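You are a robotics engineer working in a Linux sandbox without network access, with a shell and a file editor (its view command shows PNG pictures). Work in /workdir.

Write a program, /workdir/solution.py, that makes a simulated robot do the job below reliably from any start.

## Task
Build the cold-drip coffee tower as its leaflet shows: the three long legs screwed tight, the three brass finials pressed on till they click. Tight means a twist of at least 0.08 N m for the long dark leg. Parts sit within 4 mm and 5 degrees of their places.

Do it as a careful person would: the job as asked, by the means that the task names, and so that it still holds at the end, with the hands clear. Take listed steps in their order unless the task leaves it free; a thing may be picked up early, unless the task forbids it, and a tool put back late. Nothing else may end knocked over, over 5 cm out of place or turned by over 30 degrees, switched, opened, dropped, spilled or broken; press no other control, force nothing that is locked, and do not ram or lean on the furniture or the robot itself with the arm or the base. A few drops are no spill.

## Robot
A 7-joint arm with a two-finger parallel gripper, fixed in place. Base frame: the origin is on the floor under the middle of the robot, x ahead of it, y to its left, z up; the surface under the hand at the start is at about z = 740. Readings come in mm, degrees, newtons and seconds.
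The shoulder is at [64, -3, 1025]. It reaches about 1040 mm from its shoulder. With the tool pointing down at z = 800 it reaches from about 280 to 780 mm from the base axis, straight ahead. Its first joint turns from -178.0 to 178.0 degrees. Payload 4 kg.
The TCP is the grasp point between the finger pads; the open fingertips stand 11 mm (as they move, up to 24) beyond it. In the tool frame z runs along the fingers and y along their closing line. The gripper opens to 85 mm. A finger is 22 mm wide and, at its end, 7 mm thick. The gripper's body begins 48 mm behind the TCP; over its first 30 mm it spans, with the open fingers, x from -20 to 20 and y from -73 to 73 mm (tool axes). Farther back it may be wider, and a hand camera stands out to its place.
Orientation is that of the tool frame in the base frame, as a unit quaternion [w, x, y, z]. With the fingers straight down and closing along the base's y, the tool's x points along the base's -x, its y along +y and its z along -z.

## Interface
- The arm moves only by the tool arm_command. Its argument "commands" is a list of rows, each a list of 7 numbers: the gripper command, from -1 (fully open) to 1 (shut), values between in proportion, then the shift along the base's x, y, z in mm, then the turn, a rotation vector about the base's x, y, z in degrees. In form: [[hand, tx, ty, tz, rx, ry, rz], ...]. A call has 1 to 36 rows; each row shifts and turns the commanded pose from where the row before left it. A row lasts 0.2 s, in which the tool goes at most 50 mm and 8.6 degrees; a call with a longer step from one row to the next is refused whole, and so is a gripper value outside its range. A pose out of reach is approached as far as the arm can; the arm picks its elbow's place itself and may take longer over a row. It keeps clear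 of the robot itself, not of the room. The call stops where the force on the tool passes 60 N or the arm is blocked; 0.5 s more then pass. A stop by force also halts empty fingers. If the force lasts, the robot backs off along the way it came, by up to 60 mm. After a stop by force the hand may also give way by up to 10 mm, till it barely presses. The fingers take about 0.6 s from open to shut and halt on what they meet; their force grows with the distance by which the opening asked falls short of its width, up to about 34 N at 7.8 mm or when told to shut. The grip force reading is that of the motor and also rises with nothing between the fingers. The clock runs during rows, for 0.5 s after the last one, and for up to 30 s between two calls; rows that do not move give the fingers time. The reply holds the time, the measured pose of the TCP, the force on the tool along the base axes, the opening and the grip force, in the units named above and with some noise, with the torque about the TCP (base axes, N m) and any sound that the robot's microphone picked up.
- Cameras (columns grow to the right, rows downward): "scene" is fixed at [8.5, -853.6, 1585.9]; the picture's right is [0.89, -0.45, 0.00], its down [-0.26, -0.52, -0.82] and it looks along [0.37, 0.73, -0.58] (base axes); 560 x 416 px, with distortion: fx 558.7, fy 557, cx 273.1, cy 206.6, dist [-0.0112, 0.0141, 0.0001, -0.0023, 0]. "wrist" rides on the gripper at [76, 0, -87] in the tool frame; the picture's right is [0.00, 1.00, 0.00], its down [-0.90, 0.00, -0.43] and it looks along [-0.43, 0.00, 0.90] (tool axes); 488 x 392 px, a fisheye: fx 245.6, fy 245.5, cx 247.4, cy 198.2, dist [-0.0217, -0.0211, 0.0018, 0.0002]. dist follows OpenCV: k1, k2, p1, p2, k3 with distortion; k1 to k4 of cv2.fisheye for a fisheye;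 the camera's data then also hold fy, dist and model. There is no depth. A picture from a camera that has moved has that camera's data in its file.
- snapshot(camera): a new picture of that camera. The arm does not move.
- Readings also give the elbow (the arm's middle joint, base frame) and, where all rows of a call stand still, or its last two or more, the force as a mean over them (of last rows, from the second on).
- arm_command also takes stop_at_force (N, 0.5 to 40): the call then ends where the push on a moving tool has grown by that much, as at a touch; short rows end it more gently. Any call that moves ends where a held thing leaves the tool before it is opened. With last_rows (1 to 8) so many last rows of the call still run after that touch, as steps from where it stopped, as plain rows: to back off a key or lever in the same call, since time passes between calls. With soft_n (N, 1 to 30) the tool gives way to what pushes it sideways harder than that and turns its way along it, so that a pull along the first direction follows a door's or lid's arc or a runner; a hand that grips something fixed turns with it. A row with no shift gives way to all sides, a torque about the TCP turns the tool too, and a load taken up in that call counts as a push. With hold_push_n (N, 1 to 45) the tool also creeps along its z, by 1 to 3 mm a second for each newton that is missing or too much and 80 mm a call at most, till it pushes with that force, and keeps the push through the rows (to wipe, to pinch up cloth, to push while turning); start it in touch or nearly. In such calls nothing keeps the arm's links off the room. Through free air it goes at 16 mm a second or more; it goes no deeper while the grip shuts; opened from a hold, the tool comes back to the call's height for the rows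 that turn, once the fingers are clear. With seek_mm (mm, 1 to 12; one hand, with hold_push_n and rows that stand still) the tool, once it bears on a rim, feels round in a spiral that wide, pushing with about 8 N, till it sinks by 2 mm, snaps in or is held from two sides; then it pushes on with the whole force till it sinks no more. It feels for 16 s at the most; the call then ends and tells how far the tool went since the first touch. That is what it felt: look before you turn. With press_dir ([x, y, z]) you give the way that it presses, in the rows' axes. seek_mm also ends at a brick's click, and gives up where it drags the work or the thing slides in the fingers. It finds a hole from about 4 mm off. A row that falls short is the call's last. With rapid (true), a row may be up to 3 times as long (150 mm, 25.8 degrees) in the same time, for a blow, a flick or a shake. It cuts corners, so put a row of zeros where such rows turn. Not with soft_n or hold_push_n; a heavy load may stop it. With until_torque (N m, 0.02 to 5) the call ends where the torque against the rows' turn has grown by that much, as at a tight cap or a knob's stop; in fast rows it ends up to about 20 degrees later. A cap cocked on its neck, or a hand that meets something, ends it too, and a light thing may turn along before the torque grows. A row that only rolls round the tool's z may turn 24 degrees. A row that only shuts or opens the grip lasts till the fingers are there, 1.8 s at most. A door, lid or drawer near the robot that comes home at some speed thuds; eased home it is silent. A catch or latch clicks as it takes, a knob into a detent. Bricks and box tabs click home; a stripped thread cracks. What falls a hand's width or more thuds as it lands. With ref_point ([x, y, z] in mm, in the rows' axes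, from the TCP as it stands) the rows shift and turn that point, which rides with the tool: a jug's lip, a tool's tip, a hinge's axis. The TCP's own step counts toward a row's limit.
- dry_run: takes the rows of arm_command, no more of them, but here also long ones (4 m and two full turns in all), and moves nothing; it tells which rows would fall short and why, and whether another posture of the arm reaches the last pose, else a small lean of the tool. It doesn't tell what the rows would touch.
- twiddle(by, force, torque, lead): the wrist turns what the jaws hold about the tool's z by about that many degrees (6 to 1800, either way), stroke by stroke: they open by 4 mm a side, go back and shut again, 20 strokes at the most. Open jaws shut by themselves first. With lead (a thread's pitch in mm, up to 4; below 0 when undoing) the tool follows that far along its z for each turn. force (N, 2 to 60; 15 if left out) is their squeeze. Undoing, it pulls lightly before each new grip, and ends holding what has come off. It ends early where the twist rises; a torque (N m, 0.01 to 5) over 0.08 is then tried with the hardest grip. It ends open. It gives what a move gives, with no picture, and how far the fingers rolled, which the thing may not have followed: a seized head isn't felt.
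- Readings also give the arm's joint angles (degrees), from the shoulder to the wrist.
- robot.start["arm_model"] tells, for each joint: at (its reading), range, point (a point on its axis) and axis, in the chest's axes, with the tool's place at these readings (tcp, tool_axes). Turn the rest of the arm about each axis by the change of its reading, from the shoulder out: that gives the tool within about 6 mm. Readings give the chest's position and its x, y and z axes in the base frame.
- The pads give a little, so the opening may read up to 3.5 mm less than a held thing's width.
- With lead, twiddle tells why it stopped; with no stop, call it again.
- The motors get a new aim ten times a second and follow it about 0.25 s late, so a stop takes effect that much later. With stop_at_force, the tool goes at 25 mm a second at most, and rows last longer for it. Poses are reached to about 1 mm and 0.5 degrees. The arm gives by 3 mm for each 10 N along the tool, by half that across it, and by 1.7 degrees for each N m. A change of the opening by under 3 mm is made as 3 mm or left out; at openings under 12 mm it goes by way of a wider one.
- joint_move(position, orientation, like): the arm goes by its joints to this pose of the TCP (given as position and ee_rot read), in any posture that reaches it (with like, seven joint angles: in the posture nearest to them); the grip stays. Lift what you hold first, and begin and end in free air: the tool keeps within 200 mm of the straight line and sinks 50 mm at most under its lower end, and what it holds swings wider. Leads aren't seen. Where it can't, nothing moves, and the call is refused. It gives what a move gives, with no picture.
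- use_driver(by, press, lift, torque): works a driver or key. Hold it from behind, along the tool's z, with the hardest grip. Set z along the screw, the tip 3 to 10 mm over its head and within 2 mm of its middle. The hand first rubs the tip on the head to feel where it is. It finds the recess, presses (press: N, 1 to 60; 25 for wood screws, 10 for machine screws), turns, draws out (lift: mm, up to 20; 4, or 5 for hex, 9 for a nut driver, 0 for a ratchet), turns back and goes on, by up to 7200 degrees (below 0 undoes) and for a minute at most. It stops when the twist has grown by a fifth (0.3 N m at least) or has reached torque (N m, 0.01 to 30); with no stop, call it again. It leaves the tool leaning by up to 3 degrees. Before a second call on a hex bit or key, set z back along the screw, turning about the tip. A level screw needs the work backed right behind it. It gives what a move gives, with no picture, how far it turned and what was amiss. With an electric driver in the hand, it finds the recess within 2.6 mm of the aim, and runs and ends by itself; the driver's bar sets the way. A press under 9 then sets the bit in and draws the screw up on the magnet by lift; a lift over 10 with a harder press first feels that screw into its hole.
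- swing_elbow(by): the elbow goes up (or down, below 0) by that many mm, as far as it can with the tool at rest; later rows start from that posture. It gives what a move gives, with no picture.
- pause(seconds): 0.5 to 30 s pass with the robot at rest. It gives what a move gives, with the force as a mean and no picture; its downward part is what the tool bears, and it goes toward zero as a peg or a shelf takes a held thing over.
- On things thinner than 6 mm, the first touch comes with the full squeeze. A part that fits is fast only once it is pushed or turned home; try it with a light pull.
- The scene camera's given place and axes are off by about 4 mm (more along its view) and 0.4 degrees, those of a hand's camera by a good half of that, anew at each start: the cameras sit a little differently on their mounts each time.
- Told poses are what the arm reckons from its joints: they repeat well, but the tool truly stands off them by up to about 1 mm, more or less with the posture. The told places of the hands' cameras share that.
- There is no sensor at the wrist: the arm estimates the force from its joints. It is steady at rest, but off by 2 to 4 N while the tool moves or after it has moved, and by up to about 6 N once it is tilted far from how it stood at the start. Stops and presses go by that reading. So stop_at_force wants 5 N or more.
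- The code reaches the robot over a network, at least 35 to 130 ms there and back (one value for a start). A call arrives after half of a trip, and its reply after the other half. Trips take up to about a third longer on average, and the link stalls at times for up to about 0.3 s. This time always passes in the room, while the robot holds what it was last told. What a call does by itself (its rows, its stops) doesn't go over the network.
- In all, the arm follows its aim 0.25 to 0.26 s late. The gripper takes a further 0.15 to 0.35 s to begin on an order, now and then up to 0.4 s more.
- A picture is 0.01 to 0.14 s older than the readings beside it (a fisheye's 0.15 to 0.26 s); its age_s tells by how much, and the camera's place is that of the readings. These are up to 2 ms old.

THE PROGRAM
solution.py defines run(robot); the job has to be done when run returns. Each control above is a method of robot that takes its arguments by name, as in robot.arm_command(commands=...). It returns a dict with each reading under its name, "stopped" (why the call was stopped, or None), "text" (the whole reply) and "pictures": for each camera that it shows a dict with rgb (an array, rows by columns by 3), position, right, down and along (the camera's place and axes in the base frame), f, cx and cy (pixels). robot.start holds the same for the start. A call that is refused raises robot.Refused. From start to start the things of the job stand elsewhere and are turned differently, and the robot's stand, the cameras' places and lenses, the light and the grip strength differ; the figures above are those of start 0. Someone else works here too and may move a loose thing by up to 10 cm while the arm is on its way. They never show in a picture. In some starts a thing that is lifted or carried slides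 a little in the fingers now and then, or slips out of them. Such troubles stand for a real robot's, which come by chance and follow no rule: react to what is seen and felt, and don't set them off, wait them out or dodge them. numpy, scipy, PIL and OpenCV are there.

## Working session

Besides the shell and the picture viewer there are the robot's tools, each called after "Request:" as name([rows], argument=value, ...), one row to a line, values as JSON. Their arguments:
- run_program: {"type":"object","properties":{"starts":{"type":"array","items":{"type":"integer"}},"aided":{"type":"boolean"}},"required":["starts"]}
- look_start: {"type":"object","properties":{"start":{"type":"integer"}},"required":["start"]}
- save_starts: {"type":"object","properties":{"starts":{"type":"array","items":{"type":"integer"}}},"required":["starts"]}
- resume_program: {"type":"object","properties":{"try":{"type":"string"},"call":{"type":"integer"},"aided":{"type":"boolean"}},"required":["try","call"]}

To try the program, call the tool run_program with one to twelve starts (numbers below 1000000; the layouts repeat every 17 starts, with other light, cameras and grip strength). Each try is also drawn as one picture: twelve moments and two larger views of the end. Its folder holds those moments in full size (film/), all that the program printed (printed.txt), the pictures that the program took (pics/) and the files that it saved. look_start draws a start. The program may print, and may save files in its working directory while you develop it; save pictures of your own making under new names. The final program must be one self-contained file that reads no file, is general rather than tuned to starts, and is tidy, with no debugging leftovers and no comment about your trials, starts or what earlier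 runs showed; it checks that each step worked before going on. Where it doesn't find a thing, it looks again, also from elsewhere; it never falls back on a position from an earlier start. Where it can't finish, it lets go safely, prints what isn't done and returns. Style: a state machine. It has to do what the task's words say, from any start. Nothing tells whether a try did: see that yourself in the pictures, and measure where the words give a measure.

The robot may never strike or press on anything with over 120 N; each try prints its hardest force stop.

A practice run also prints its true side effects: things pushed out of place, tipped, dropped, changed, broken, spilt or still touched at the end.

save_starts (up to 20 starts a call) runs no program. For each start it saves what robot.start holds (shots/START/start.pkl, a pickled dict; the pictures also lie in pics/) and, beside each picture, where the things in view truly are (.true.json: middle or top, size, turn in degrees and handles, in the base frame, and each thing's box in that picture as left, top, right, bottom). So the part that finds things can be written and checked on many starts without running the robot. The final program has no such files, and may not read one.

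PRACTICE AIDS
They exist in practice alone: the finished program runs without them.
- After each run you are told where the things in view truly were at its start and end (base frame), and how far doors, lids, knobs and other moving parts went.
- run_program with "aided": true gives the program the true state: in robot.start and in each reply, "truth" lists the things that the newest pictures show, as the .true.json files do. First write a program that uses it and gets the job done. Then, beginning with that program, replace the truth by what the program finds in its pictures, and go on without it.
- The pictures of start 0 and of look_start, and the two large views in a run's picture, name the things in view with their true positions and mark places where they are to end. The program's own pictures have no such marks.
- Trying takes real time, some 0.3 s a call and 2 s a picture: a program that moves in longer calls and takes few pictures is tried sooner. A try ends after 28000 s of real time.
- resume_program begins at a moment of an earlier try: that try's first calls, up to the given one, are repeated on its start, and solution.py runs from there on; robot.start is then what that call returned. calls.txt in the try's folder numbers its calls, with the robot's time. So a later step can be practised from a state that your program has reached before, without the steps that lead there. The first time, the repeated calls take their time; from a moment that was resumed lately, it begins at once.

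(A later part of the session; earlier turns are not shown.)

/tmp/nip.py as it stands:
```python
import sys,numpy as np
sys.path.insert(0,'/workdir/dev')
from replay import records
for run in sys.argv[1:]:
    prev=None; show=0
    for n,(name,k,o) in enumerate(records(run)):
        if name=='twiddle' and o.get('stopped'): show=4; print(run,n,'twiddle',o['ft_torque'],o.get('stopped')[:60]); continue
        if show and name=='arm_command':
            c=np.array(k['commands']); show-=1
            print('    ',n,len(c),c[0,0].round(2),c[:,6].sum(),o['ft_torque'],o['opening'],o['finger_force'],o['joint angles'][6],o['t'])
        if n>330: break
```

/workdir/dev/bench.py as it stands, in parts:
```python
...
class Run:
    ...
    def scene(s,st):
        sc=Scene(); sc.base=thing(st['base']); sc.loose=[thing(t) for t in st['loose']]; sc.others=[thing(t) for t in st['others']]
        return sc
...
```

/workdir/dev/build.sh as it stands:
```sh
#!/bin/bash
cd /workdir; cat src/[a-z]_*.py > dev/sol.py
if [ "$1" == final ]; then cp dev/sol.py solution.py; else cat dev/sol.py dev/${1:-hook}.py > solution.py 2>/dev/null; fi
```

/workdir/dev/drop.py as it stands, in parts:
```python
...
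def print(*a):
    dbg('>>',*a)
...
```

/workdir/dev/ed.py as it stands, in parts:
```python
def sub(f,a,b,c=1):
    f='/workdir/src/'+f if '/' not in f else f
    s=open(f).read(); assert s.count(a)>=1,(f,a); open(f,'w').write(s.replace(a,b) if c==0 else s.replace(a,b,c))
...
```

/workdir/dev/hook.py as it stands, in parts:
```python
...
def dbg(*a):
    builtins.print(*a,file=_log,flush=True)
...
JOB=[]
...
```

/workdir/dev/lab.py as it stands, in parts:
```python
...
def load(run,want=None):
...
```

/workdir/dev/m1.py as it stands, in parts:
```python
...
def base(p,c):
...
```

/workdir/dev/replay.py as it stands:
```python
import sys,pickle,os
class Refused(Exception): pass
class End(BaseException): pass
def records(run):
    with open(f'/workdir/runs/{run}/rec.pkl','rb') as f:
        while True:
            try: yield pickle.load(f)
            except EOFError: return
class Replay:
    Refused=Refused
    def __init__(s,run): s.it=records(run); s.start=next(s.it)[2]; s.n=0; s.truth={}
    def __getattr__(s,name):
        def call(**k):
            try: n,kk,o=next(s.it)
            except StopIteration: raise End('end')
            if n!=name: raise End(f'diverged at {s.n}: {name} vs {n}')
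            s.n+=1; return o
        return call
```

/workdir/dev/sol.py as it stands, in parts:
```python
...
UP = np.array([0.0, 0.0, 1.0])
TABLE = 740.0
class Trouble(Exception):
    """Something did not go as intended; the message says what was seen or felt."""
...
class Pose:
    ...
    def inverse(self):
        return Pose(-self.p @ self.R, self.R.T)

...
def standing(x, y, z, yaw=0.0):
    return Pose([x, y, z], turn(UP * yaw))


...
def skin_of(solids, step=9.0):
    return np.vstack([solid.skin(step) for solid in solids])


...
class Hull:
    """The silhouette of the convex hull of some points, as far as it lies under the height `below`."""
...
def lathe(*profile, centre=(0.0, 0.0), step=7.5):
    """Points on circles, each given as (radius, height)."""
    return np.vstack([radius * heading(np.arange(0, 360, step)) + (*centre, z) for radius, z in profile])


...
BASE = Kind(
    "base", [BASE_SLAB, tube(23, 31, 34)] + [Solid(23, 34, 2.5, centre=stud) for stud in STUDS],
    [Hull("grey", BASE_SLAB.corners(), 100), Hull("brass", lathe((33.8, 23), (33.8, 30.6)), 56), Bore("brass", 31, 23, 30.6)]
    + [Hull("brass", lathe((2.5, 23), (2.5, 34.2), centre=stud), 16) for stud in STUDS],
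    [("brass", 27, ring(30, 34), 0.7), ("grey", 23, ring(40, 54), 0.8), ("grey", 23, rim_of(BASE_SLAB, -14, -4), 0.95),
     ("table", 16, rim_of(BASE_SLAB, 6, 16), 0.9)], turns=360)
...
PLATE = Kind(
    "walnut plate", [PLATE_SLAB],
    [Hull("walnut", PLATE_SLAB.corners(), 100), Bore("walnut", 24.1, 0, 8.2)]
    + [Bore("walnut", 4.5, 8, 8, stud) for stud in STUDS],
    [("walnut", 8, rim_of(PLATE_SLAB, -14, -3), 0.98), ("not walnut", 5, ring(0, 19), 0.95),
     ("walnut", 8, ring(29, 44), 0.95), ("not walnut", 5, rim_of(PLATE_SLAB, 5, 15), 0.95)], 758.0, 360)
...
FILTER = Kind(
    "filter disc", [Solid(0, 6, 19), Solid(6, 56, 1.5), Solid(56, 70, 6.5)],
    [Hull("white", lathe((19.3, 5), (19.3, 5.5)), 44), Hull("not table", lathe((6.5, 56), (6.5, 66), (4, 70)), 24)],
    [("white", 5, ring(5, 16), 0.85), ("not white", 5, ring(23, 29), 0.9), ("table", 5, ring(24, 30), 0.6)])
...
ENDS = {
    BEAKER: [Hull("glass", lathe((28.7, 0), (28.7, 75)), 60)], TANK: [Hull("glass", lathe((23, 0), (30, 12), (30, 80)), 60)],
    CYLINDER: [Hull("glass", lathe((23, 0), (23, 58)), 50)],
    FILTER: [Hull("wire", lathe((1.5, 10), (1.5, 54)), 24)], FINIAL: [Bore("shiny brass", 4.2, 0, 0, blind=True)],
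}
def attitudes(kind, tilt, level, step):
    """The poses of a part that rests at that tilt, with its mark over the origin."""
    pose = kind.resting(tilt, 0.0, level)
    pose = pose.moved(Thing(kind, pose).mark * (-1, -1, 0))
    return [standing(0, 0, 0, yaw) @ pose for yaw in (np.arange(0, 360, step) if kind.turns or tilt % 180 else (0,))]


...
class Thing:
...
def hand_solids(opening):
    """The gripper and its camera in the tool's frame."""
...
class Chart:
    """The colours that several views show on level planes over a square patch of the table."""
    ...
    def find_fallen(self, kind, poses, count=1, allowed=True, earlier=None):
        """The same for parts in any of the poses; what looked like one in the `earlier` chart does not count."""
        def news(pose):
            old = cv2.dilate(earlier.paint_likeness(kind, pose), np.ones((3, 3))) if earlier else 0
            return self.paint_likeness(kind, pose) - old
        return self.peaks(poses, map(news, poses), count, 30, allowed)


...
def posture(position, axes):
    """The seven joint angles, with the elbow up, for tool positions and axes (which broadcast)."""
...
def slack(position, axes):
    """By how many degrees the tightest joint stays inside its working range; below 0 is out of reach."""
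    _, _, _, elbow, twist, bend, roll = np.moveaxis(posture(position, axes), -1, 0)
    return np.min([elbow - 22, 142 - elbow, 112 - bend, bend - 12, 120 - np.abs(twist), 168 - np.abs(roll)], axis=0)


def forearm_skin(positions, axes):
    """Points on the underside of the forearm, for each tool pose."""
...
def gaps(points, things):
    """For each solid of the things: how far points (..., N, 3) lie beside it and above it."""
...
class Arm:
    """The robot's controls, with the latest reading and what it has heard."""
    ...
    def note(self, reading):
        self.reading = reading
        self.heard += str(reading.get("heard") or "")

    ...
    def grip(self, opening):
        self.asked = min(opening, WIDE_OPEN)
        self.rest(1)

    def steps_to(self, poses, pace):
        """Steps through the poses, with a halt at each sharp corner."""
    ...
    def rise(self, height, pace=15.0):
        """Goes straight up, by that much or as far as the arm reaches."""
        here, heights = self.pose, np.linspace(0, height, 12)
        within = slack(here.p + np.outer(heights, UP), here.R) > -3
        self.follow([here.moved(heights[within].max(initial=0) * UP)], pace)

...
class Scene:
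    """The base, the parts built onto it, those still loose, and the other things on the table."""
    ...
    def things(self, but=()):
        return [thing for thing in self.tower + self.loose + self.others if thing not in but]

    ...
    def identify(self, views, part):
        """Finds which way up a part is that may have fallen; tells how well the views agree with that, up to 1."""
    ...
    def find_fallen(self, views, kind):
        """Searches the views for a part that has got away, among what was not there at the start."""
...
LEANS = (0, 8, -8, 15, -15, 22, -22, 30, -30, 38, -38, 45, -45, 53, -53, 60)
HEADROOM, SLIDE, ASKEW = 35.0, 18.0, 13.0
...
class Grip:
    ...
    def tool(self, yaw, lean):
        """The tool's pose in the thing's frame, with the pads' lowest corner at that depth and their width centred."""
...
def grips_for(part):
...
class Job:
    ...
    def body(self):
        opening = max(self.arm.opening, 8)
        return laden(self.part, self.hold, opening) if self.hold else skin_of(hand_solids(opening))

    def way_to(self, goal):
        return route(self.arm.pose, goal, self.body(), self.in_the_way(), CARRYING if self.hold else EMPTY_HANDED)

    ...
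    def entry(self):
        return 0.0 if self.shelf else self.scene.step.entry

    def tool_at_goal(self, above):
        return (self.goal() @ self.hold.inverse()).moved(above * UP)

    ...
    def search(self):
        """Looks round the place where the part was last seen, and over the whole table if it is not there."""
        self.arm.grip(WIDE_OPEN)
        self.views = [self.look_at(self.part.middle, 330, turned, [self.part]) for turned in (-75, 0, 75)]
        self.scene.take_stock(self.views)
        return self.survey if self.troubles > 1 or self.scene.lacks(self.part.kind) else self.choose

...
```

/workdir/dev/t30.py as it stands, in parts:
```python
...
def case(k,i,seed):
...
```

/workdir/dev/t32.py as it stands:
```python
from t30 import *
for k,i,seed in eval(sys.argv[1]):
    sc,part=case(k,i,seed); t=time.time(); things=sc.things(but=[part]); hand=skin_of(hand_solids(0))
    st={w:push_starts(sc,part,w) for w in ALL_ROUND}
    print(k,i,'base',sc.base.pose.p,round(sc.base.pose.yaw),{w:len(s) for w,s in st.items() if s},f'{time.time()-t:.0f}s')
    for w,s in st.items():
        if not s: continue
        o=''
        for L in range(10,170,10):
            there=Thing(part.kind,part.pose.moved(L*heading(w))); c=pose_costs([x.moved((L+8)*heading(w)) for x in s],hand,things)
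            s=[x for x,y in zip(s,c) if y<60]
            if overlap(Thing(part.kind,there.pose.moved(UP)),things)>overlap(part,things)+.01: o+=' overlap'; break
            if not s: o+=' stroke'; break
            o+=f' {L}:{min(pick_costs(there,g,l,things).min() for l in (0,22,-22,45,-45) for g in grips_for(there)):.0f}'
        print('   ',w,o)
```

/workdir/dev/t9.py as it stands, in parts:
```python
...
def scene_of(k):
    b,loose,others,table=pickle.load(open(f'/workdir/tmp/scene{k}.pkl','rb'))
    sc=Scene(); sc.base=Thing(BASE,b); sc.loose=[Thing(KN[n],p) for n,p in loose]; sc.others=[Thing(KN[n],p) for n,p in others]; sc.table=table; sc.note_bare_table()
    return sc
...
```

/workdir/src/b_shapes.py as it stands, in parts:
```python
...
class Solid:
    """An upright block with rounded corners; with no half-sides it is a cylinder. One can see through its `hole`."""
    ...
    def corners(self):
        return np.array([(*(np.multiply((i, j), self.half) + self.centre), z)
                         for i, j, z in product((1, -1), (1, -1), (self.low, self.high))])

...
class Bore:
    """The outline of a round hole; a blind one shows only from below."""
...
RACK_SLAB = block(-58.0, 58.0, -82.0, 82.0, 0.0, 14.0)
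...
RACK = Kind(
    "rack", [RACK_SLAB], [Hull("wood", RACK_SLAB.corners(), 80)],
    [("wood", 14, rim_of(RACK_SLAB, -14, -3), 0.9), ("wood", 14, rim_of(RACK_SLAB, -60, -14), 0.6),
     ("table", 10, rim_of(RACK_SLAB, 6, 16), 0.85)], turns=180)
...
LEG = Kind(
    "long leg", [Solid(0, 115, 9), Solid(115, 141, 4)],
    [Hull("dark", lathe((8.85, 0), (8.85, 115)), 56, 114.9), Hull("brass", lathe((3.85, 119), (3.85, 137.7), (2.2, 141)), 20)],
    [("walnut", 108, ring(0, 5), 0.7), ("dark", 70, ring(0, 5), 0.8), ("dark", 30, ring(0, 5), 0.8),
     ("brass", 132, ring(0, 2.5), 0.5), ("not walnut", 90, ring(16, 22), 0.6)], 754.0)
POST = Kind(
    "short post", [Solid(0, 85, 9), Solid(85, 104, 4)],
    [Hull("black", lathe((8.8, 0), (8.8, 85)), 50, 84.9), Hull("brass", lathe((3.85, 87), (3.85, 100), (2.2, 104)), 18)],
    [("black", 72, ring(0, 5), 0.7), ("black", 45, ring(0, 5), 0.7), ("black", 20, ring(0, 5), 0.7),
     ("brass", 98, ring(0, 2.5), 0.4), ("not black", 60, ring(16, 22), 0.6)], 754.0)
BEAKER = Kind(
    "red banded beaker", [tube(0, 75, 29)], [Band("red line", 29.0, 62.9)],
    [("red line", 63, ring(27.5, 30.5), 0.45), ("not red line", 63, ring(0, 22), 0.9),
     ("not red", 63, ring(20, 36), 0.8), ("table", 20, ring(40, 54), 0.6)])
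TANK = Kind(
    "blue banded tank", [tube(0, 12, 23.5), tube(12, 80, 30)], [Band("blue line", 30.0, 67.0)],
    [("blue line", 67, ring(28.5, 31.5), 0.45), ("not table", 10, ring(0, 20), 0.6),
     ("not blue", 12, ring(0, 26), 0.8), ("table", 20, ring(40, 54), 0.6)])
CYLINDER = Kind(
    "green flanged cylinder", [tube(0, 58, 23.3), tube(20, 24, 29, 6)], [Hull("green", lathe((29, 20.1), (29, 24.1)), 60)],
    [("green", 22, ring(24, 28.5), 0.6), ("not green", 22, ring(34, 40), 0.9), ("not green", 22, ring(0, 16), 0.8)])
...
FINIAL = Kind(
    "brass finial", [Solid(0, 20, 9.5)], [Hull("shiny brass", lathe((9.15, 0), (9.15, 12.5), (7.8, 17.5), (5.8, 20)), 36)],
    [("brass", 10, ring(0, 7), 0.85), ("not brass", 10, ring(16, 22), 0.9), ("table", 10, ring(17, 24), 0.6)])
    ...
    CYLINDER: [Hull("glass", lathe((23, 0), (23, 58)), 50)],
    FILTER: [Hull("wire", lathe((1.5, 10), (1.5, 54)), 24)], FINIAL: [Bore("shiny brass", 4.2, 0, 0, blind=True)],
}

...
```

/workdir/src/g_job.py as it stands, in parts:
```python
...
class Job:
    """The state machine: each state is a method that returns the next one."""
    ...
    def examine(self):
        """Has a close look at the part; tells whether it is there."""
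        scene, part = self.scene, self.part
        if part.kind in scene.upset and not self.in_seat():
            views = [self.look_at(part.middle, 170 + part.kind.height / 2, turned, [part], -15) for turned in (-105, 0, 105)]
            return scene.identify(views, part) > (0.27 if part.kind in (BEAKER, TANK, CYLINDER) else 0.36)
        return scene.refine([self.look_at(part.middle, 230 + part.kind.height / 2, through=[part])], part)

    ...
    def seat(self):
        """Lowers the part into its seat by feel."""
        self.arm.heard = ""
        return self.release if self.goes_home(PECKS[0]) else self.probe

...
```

View /workdir/tmp/a.png

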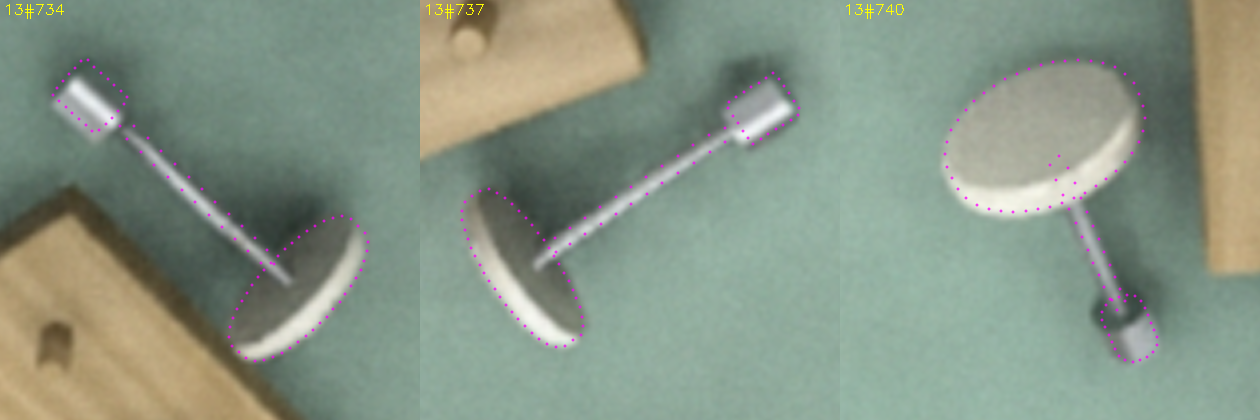

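```bash
cd /workdir/dev; cat > t33.py <<'E'
from lab import *
import sol
cases=[]
for run,lo,hi,m in (('021_start13',729,741,(501,-127,753)),('021_start9',850,860,(772,-74,753)),('021_start9',898,908,(452,217,753))):
    V=load(run,lambda n,*a:lo<n<hi); cases.append((list(V.values()),np.array(m,float)))
wire=Hull("wire", lathe((1.5, 10), (1.5, 54)), 24)
under=Hull("white", lathe((19.2, 0), (19.2, 0.5)), 44)
top,knob=FILTER.outlines
k2=Hull("not table", lathe((6, 56), (6, 69), (5, 70)), 24)
k3=Hull("grey", lathe((6, 56), (6, 69), (5, 70)), 24)
for name,outl,ends in (('old',[top,knob],[wire]),('under',[top,knob],[wire,under]),('under k2',[top,k2],[wire,under]),('under k3',[top,k3],[wire,under])):
    FILTER.outlines=outl; ENDS[FILTER]=ends; s=name
    for vs,m in cases:
        sc=Scene(); sc.base=Thing(BASE,standing(0,900,740)); t=Thing(FILTER,standing(*m[:2],740)); 
        # start from the disc's place
        best=None
        pose=Chart(vs,m,80,2.0).find_fallen(FILTER,attitudes(FILTER,102,740,7.5))[0][1]; t.pose=pose; sc.loose=[t]
        r=sc.identify(vs,t); s+=f'  | {r:.2f} {np.round(t.middle-m,1)} {t.pose.tilt:.0f}'
    print(s,flush=True)
E
python t33.py; python - <<'E'
from replay import records
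import re
log=open('/workdir/runs/020_start12/log.txt').read()
n0=int(re.search(r'#(\d+) t=\d+ \[7\] carry',log).group(1))
for n,(name,k,o) in enumerate(records('020_start12')):
    if n==n0+1: print('filter opening',o['opening']); break
E
python t31.py '[(0,17,2),(4,14,2),(10,7,2),(10,9,2),(1,12,2),(3,12,2),(5,12,2),(9,12,2),(13,14,2)]' | cut -c1-100
```

```text
old  | 0.32 [-1.9  3.6  0.6] 102  | 0.43 [ 0.1 -0.5  0.6] 102  | 0.51 [ 0.6 -0.2  0.6] 102
under  | 0.39 [-0.8  0.1  0.6] 102  | 0.38 [0.3 0.  0.6] 102  | 0.50 [ 0.5 -0.1  0.6] 102
under k2  | 0.37 [-0.9  0.2  0.6] 102  | 0.36 [ 0.3 -0.1  0.6] 102  | 0.48 [ 0.5 -0.1  0.6] 102
under k3  | 0.37 [-0.9  0.2  0.6] 102  | 0.37 [ 0.3 -0.   0.6] 102  | 0.48 [ 0.5 -0.1  0.6] 102
filter opening 12.9
0 17 picks [(103, 8, 70, 180), (104, -22, 50, 0), (104, -15, 70, 0), (104, -15, 96, 0), (104, -8, 70
4 14 picks [(100, -53, 12, 90), (100, -53, 12, 270), (100, -45, 12, 90), (100, -45, 12, 270), (100, 
10 7 picks [(100, -53, 22, 0), (100, -53, 22, 180), (100, -53, 36, 180), (100, -53, 63, 180), (100, 
10 9 picks [(103, 22, 55, 0), (103, 22, 70, 0), (104, 22, 35, 0), (105, 22, 18, 0), (108, -22, 70, 0
1 12 picks [(100, -53, 12, 90), (100, -53, 12, 270), (100, -45, 12, 90), (100, -45, 12, 270), (100, 
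3 12 picks [(100, -53, 12, 90), (100, -53, 12, 270), (100, -45, 12, 90), (100, -45, 12, 270), (100, 
5 12 picks [(100, -53, 12, 90), (100, -53, 12, 270), (100, -45, 12, 90), (100, -45, 12, 270), (100, 
9 12 picks [(100, -53, 12, 90), (100, -53, 12, 270), (100, -45, 12, 90), (100, -45, 12, 270), (100, 
13 14 picks [(100, -53, 12, 90), (100, -53, 12, 270), (100, -45, 12, 90), (100, -45, 12, 270), (100,
```

View /workdir/tmp/a.png

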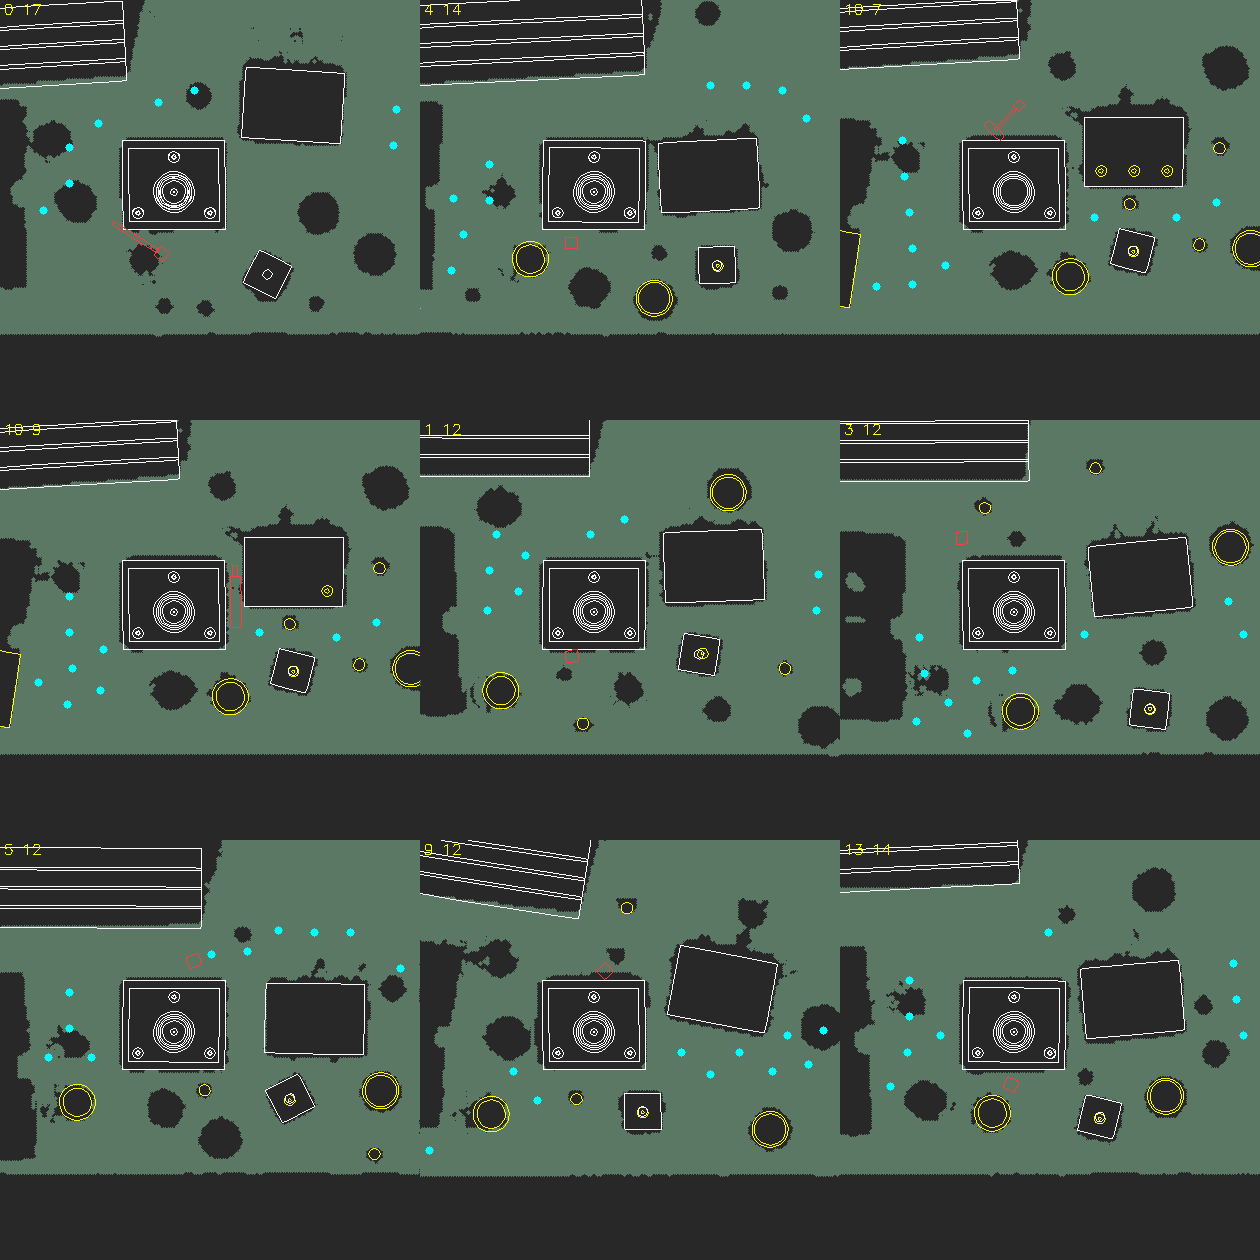

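```bash
cd /workdir/dev; cat > t34.py <<'E'
from t30 import *
import sol
for k,i,seed in eval(sys.argv[1]):
    sc,part=case(k,i,seed); things=sc.things(but=[part]); print(k,i,np.round(part.middle),np.round(sc.base.pose.inverse()(part.middle)))
    rows=[]
    for g in grips_for(part):
        for l in LEANS:
            T=part.pose@g.tool(g.yaws[0],l); body=skin_of(hand_solids(g.width+g.play)); P=T(body)
            sl=min(slack(T.p,T.R),slack(T.p+35*UP,T.R))
            gap=lambda pts:min(np.maximum(b,a).min() for b,a in gaps(pts[None],things))
            try: fg=gap(forearm_skin(T.p[None],T.R[None])[0])
            except ValueError: fg=99
            gs=np.min([np.maximum(b,a)[0] for b,a in gaps(P[None],things)],0); j=gs.argmin()
            rows.append((min(sl,gs[j],fg,P[:,2].min()-TABLE+2),int(g.yaws[0]),l,round(sl),round(gs[j]),np.round(body[j]).astype(int).tolist(),round(fg),np.round(posture(T.p,T.R)[3:]).astype(int).tolist()))
    for r in sorted(rows,key=lambda r:-r[0])[:3]: print('    ',r[1:])
E
python t34.py '[(0,17,2),(4,14,2),(10,7,2),(1,12,2),(3,12,2),(5,12,2),(9,12,2),(13,14,2)]';  python t32.py '[(5,12,2),(3,12,2),(13,14,2)]' | cut -c1-150
```

```text
0 17 [399. 206. 747.] [-80.  58.   7.]
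     (0, 0, 9, -2, [-20, -52, -95], 51, [123, 0, 21, -150])
     (0, -8, -2, 3, [-20, -52, -37], 74, [130, -25, 10, -122])
     (0, -15, -3, 7, [-20, -52, -37], 88, [136, -100, 9, -43])
4 14 [393. 234. 750.] [-85.  37.  10.]
     (0, 60, -8, -15, [20, 52, -37], 61, [127, -89, 60, -171])
     (0, 53, -11, -16, [20, 52, -37], 92, [129, -91, 53, -175])
     (180, -53, 12, -16, [-20, -52, -37], 92, [129, -91, 53, 5])
10 7 [749. 109. 754.] [124.  10.  14.]
     (0, 0, 2, 14, [-56, 25, -125], 100, [27, 0, 79, -52])
     (0, 8, 18, 0, [-56, 25, -125], 96, [42, 7, 66, -58])
     (0, -8, -1, -5, [-56, 25, -78], 105, [24, -6, 86, -51])
1 12 [451. 132. 750.] [-73.  36.  10.]
     (270, -15, -9, -9, [-56, -25, -78], 88, [129, 66, 3, 102])
     (0, 53, 11, -21, [20, -47, -17], 103, [90, 41, 73, -157])
     (180, -53, 36, -21, [-20, 47, -17], 103, [90, 41, 73, 23])
3 12 [700. 384. 750.] [123.  86.  10.]
     (90, -53, 28, -2, [-20, 52, -37], 48, [50, -61, 64, -64])
     (270, 53, 28, -2, [20, -52, -37], 48, [50, -61, 64, 116])
     (90, -45, 27, -2, [-20, 52, -37], 30, [49, -52, 61, -73])
5 12 [643. 164. 750.] [118. -33.  10.]
     (0, 60, 16, 0, [20, 52, -37], 115, [40, -50, 95, 131])
     (0, 45, 28, -2, [12, 52, -37], 103, [52, -41, 82, 130])
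     (180, -45, 28, -2, [-12, -52, -37], 103, [52, -41, 82, -50])
9 12 [731. 180. 750.] [101. -19.  10.]
     (0, -8, -2, -17, [-56, 25, -78], 41, [23, -7, 85, -57])
     (0, -15, -22, -11, [-20, 47, -17], 20, [0, -12, 102, -57])
     (0, -22, -22, -9, [-11, 24, 23], 21, [0, -18, 105, -55])
13 14 [440. 153. 750.] [-88.   4.  10.]
     (180, 60, -3, -6, [-20, 47, -17], 61, [131, -96, 60, -166])
     (0, -53, 9, -8, [92, 16, -88], 95, [132, -99, 54, 10])
     (0, -45, 9, -8, [81, 0, -125], 129, [133, -100, 45, 3])
5 12 base [524.54 197.28 740.  ] 0 {45: 1, 60: 3, 75: 8, 90: 8, 105: 8, 120: 16, 135: 15, 150: 6, 165: 4, 180: 4, 195: 2, 225: 2, 240: 4} 5s
    45  stroke
    60  10:100 stroke
    75  10:100 stroke
    90  10:100 stroke
    105  10:100 stroke
    120  10:100 stroke
    135  10:100 stroke
    150  10:100 stroke
    165  10:100 stroke
    180  10:100 stroke
    195  10:100 stroke
    225  stroke
    240  stroke
3 12 base [577.12 297.26 740.  ] 0 {105: 8, 120: 8, 135: 6, 150: 3, 165: 3, 180: 3, 195: 5, 210: 10, 225: 11, 240: 7, 255: 6, 270: 6, 285: 6, 300: 4, 
    105  stroke
    120  10:100 stroke
    135  10:100 stroke
    150  10:100 stroke
    165  10:100 stroke
    180  10:100 stroke
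    195  10:100 stroke
    210  10:100 stroke
    225  10:100 stroke
    240  stroke
    255  stroke
    270  stroke
    285  stroke
    300  stroke
    315  stroke
    330  stroke
13 14 base [527.34 148.53 740.  ] 0 {30: 2, 45: 8} 5s
    30  stroke
    45  stroke
```

```bash
cd /workdir/dev; cat > /tmp/e.py <<'E'
from ed import *
sub('b_shapes.py','''    FILTER: [Hull("wire", lathe((1.5, 10), (1.5, 54)), 24)], FINIAL: [Bore("shiny brass", 4.2, 0, 0, blind=True)],
''','''    FILTER: [Hull("wire", lathe((1.5, 10), (1.5, 54)), 24), Hull("white", lathe((19.2, 0), (19.2, 0.5)), 44)],
    FINIAL: [Bore("shiny brass", 4.2, 0, 0, blind=True)],
''')
sub('b_shapes.py','''    "rack", [RACK_SLAB], [Hull("wood", RACK_SLAB.corners(), 80)],''','''    "rack", [RACK_SLAB] + [Solid(14, 26, 3, centre=peg) for peg in product((-35, 35), (-55, 0, 55))],
    [Hull("wood", RACK_SLAB.corners(), 80)],''')
sub('g_job.py','(BEAKER, TANK, CYLINDER) else 0.36','(BEAKER, TANK, CYLINDER, FILTER) else 0.36')
E
PYTHONPATH=. python /tmp/e.py; cat > nip_tail.py <<'E'

def yaw_now(job,tag):
    r=job.robot.snapshot(camera='wrist'); T=r['truth']; T=T['things'] if isinstance(T,dict) else T
    s=job.scene.seat().p; x=min([t for t in T if 'leg' in t['name']],key=lambda t:np.linalg.norm(t['centre'][:2]-s[:2]))
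    job.arm.note(job.robot.pause(seconds=0.6))
    dbg('NIP',tag,'leg yaw',x['yaw'],x['foot_top_z'],'tool yaw',round(job.arm.pose.yaw,1),'tz',job.arm.reading['ft_torque'][2],'open',job.arm.opening)
_s2=Arm.send
def send2(self,steps,**o):
    nip=len(steps)==8 and tuple(steps[0])==(0,0,0,0,0,-4)
    if nip: yaw_now(JOB[0],'before')
    r=_s2(self,steps,**o)
    if nip:
        yaw_now(JOB[0],'nip 24')
        _s2(self,[(0,0,0,0,0,-4)]*6+[np.zeros(6)]*2); yaw_now(JOB[0],'nip 48')
        self.grip(28); yaw_now(JOB[0],'opened')
    return r
Arm.send=send2
_c=Job.choose
Job.choose=lambda self: None if len(self.scene.built)==3 else _c(self)
E
cat hook.py nip_tail.py > nip.py; ./build.sh nip; python - <<'E'
from t9 import *
for k in (0,5,9,14):
    sc=scene_of(k); r=[t for t in sc.others if t.kind is RACK][0]
    print([np.round(r.pose.inverse()(t.pose.p)[:2]).tolist() for t in sc.loose if t.kind in (LEG,POST)])
E
```

```text
[[-35.0, -3.0], [-35.0, 52.0], [-34.0, -58.0], [36.0, -3.0], [36.0, -58.0], [36.0, 52.0]]
[[34.0, -58.0], [35.0, 52.0], [35.0, -3.0], [-36.0, 52.0], [-34.0, -58.0], [-35.0, -2.0]]
[[-32.0, 57.0], [-32.0, 1.0], [-32.0, -55.0], [38.0, 56.0], [38.0, 0.0], [38.0, -54.0]]
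[[34.0, -52.0], [35.0, 3.0], [34.0, 58.0], [-35.0, 59.0], [-36.0, 4.0], [-35.0, -52.0]]
```

Request:
run_program(starts=[14,8], aided=true)

```text
start 14: the program ran to its end; ended at 772 s after 317 calls; force stops 0; side effects: none; picture: runs/023_start14/film.png
truly, at the start (base frame, mm): walnut plate middle [455.0, 389.0, 762.0], turned -91.0 degrees; walnut plate middle [625.0, 386.0, 762.0], turned -91.0 degrees; short black post middle [596.0, -46.0, 806.0], turned -83.0 degrees; short black post middle [603.0, -101.0, 806.0], turned -83.0 degrees; short black post middle [610.0, -155.0, 806.0], turned -83.0 degrees; red banded beaker middle [650.0, 246.0, 777.0], turned 172.0 degrees; red funnel lid middle [465.0, -307.0, 747.0], turned 110.0 degrees; green flanged cylinder middle [409.0, 116.0, 769.0], turned 30.0 degrees; stalked filter disc middle [847.0, -121.0, 775.0], turned -1.0 degrees; blue banded tank middle [474.0, 261.0, 780.0], turned -170.0 degrees; blue tank lid middle [429.0, -184.0, 747.0], turned 175.0 degrees; valve pin middle [439.0, -99.0, 804.0], turned -76.0 degrees; long dark leg middle [665.0, -37.0, 824.0], turned -83.0 degrees; brass finial middle [457.0, 15.0, 750.0], turned 114.0 degrees; long dark leg middle [672.0, -92.0, 824.0], turned -83.0 degrees; brass finial middle [517.0, -113.0, 750.0], turned 40.0 degrees
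truly, at the end (base frame, mm): walnut plate middle [455.0, 389.0, 762.0], turned -91.0 degrees; walnut plate middle [625.0, 386.0, 762.0], turned -91.0 degrees; short black post middle [596.0, -46.0, 806.0], turned -83.0 degrees; short black post middle [603.0, -101.0, 806.0], turned -83.0 degrees; short black post middle [610.0, -155.0, 806.0], turned -83.0 degrees; red banded beaker middle [650.0, 246.0, 777.0], turned 172.0 degrees; red funnel lid middle [465.0, -307.0, 747.0], turned 110.0 degrees; green flanged cylinder middle [409.0, 116.0, 769.0], turned 30.0 degrees; stalked filter disc middle [847.0, -121.0, 775.0], turned -1.0 degrees; blue banded tank middle [474.0, 261.0, 780.0], turned -170.0 degrees; blue tank lid middle [429.0, -184.0, 747.0], turned 175.0 degrees; valve pin middle [439.0, -99.0, 804.0], turned -76.0 degrees; long dark leg middle [633.0, 95.0, 834.0], turned -23.0 degrees; brass finial middle [457.0, 15.0, 750.0], turned 114.0 degrees; long dark leg middle [540.0, 35.0, 834.0], turned -22.0 degrees; brass finial middle [517.0, -113.0, 750.0], turned 40.0 degrees

start 8: the program ran to its end; ended at 822 s after 354 calls; force stops 0; side effects: none; picture: runs/023_start8/film.png
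truly, at the start (base frame, mm): walnut plate middle [706.0, 111.0, 762.0], turned -133.0 degrees; walnut plate middle [830.0, -5.0, 762.0], turned -133.0 degrees; short black post middle [493.0, -284.0, 806.0], turned -130.0 degrees; short black post middle [458.0, -326.0, 806.0], turned -130.0 degrees; short black post middle [423.0, -369.0, 806.0], turned -130.0 degrees; red banded beaker middle [406.0, -168.0, 777.0], turned -152.0 degrees; red funnel lid middle [616.0, -525.0, 747.0], turned -114.0 degrees; green flanged cylinder middle [660.0, -31.0, 769.0], turned 23.0 degrees; stalked filter disc middle [423.0, -498.0, 775.0], turned 6.0 degrees; blue banded tank middle [471.0, -42.0, 780.0], turned -38.0 degrees; blue tank lid middle [256.0, -405.0, 747.0], turned 131.0 degrees; valve pin middle [309.0, -219.0, 804.0], turned -158.0 degrees; long dark leg middle [547.0, -328.0, 824.0], turned -130.0 degrees; brass finial middle [506.0, -108.0, 750.0], turned -148.0 degrees; long dark leg middle [512.0, -371.0, 824.0], turned -130.0 degrees; brass finial middle [587.0, -441.0, 750.0], turned 12.0 degrees
truly, at the end (base frame, mm): walnut plate middle [706.0, 111.0, 762.0], turned -133.0 degrees; walnut plate middle [830.0, -5.0, 762.0], turned -133.0 degrees; short black post middle [493.0, -284.0, 806.0], turned -130.0 degrees; short black post middle [458.0, -326.0, 806.0], turned -130.0 degrees; short black post middle [423.0, -368.0, 806.0], turned -130.0 degrees; red banded beaker middle [406.0, -168.0, 777.0], turned -152.0 degrees; red funnel lid middle [616.0, -525.0, 747.0], turned -114.0 degrees; green flanged cylinder middle [660.0, -31.0, 769.0], turned 23.0 degrees; stalked filter disc middle [423.0, -498.0, 775.0], turned 6.0 degrees;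 blue banded tank middle [471.0, -42.0, 780.0], turned -38.0 degrees; blue tank lid middle [256.0, -405.0, 747.0], turned 131.0 degrees; valve pin middle [309.0, -219.0, 804.0], turned -158.0 degrees; long dark leg middle [621.0, -204.0, 834.0], turned -163.0 degrees; brass finial middle [506.0, -108.0, 750.0], turned -148.0 degrees; long dark leg middle [513.0, -181.0, 834.0], turned -39.0 degrees; brass finial middle [587.0, -441.0, 750.0], turned 12.0 degrees
```

```bash
cd /workdir; grep -hE 'NIP|^>>' runs/023_start*/log.txt
```

```text
NIP before leg yaw -17.0 [763.0, 904.0] tool yaw -90.8 tz -0.36 open 17.7
NIP nip 24 leg yaw -23.0 [763.0, 904.0] tool yaw -114.4 tz -0.11 open 18.0
NIP nip 48 leg yaw -23.0 [763.0, 904.0] tool yaw -138.5 tz 0.07 open 18.0
NIP opened leg yaw -23.0 [763.0, 904.0] tool yaw -138.5 tz -0.08 open 28.4
NIP before leg yaw -20.0 [763.0, 904.0] tool yaw -97.9 tz -0.14 open 17.7
NIP nip 24 leg yaw -22.0 [763.0, 904.0] tool yaw -121.7 tz -0.05 open 17.7
NIP nip 48 leg yaw -22.0 [763.0, 904.0] tool yaw -145.4 tz 0.02 open 17.7
NIP opened leg yaw -22.0 [763.0, 904.0] tool yaw -145.8 tz -0.13 open 28.4
NIP before leg yaw -23.0 [763.0, 904.0] tool yaw -84.9 tz -0.12 open 18.0
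NIP nip 24 leg yaw -23.0 [763.0, 904.0] tool yaw -108.2 tz 0.0 open 17.7
NIP nip 48 leg yaw -23.0 [763.0, 904.0] tool yaw -132.4 tz 0.0 open 17.7
NIP opened leg yaw -23.0 [763.0, 904.0] tool yaw -132.9 tz -0.19 open 28.4
NIP before leg yaw -160.0 [763.0, 904.0] tool yaw -119.3 tz 0.15 open 18.1
NIP nip 24 leg yaw -163.0 [763.0, 904.0] tool yaw -142.7 tz 0.43 open 17.7
NIP nip 48 leg yaw -163.0 [763.0, 904.0] tool yaw -166.6 tz 0.1 open 17.7
NIP opened leg yaw -163.0 [763.0, 904.0] tool yaw -167.3 tz -0.15 open 27.9
NIP before leg yaw -37.0 [763.0, 904.0] tool yaw -122.4 tz 0.16 open 18.1
NIP nip 24 leg yaw -39.0 [763.0, 904.0] tool yaw -145.8 tz 0.36 open 17.7
NIP nip 48 leg yaw -39.0 [763.0, 904.0] tool yaw -169.8 tz 0.31 open 17.7
NIP opened leg yaw -39.0 [763.0, 904.0] tool yaw -170.2 tz 0.11 open 27.9
NIP before leg yaw -163.0 [763.0, 904.0] tool yaw -110.5 tz 0.15 open 18.1
NIP nip 24 leg yaw -163.0 [763.0, 904.0] tool yaw -133.9 tz 0.36 open 18.1
NIP nip 48 leg yaw -163.0 [763.0, 904.0] tool yaw -158.0 tz 0.34 open 18.1
NIP opened leg yaw -163.0 [763.0, 904.0] tool yaw -158.4 tz 0.03 open 28.3
```

```bash
cd /workdir/dev; cat > drop2_tail.py <<'E'


# ---- full build with some parts let fall on their way
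import random
_carry=Job.carry
def carry(s):
    if not hasattr(s,'todo'):
        s.rng=random.Random(int(np.asarray(s.robot.start['pictures']['wrist']['rgb']).sum().item()))
        s.todo={s.rng.choice([0,1,2]),s.rng.choice([3,4,5,6,7]),s.rng.choice([7,8,9,10,11]),s.rng.choice([12,13,14]),s.rng.choice([15,16,17])}
        dbg('TODO',sorted(s.todo))
    k=len(s.scene.built)
    if k not in s.todo or s.shelf: return _carry(s)
    s.todo.remove(k); s.arm.rise(20,4.0)
    poses=s.way_to(s.tool_at_goal(s.entry()+HEADROOM))
    steps=s.arm.steps_to(poses[:max(3,int(len(poses)*s.rng.uniform(.15,.9)))],30.)
    rows=[[float(np.clip(1-2*s.arm.asked/85,-1,1)),*map(float,x)] for x in steps][:72]
    a=float(np.clip(1-2*(s.arm.asked+(25 if s.part.kind is not PLATE else 18))/85,-1,1))
    for r in rows[-2:]: r[0]=a
    rows+=[[a,0,0,0,0,0,0]]*4
    while rows:
        n=len(rows)-36 if len(rows)>36 else 36
        s.arm.note(s.robot.arm_command(commands=rows[:min(n,36)])); rows=rows[min(n,36):]
    s.arm.asked=s.arm.opening
    dbg('DROP',k,s.part.kind.name,'from',(s.arm.pose@s.hold).p,s.arm.heard); s.arm.heard=''
    raise Trouble('dropped')
Job.carry=carry
E
cat hook.py drop2_tail.py > drop2.py; ./build.sh drop2
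```

```text
(no output)
```

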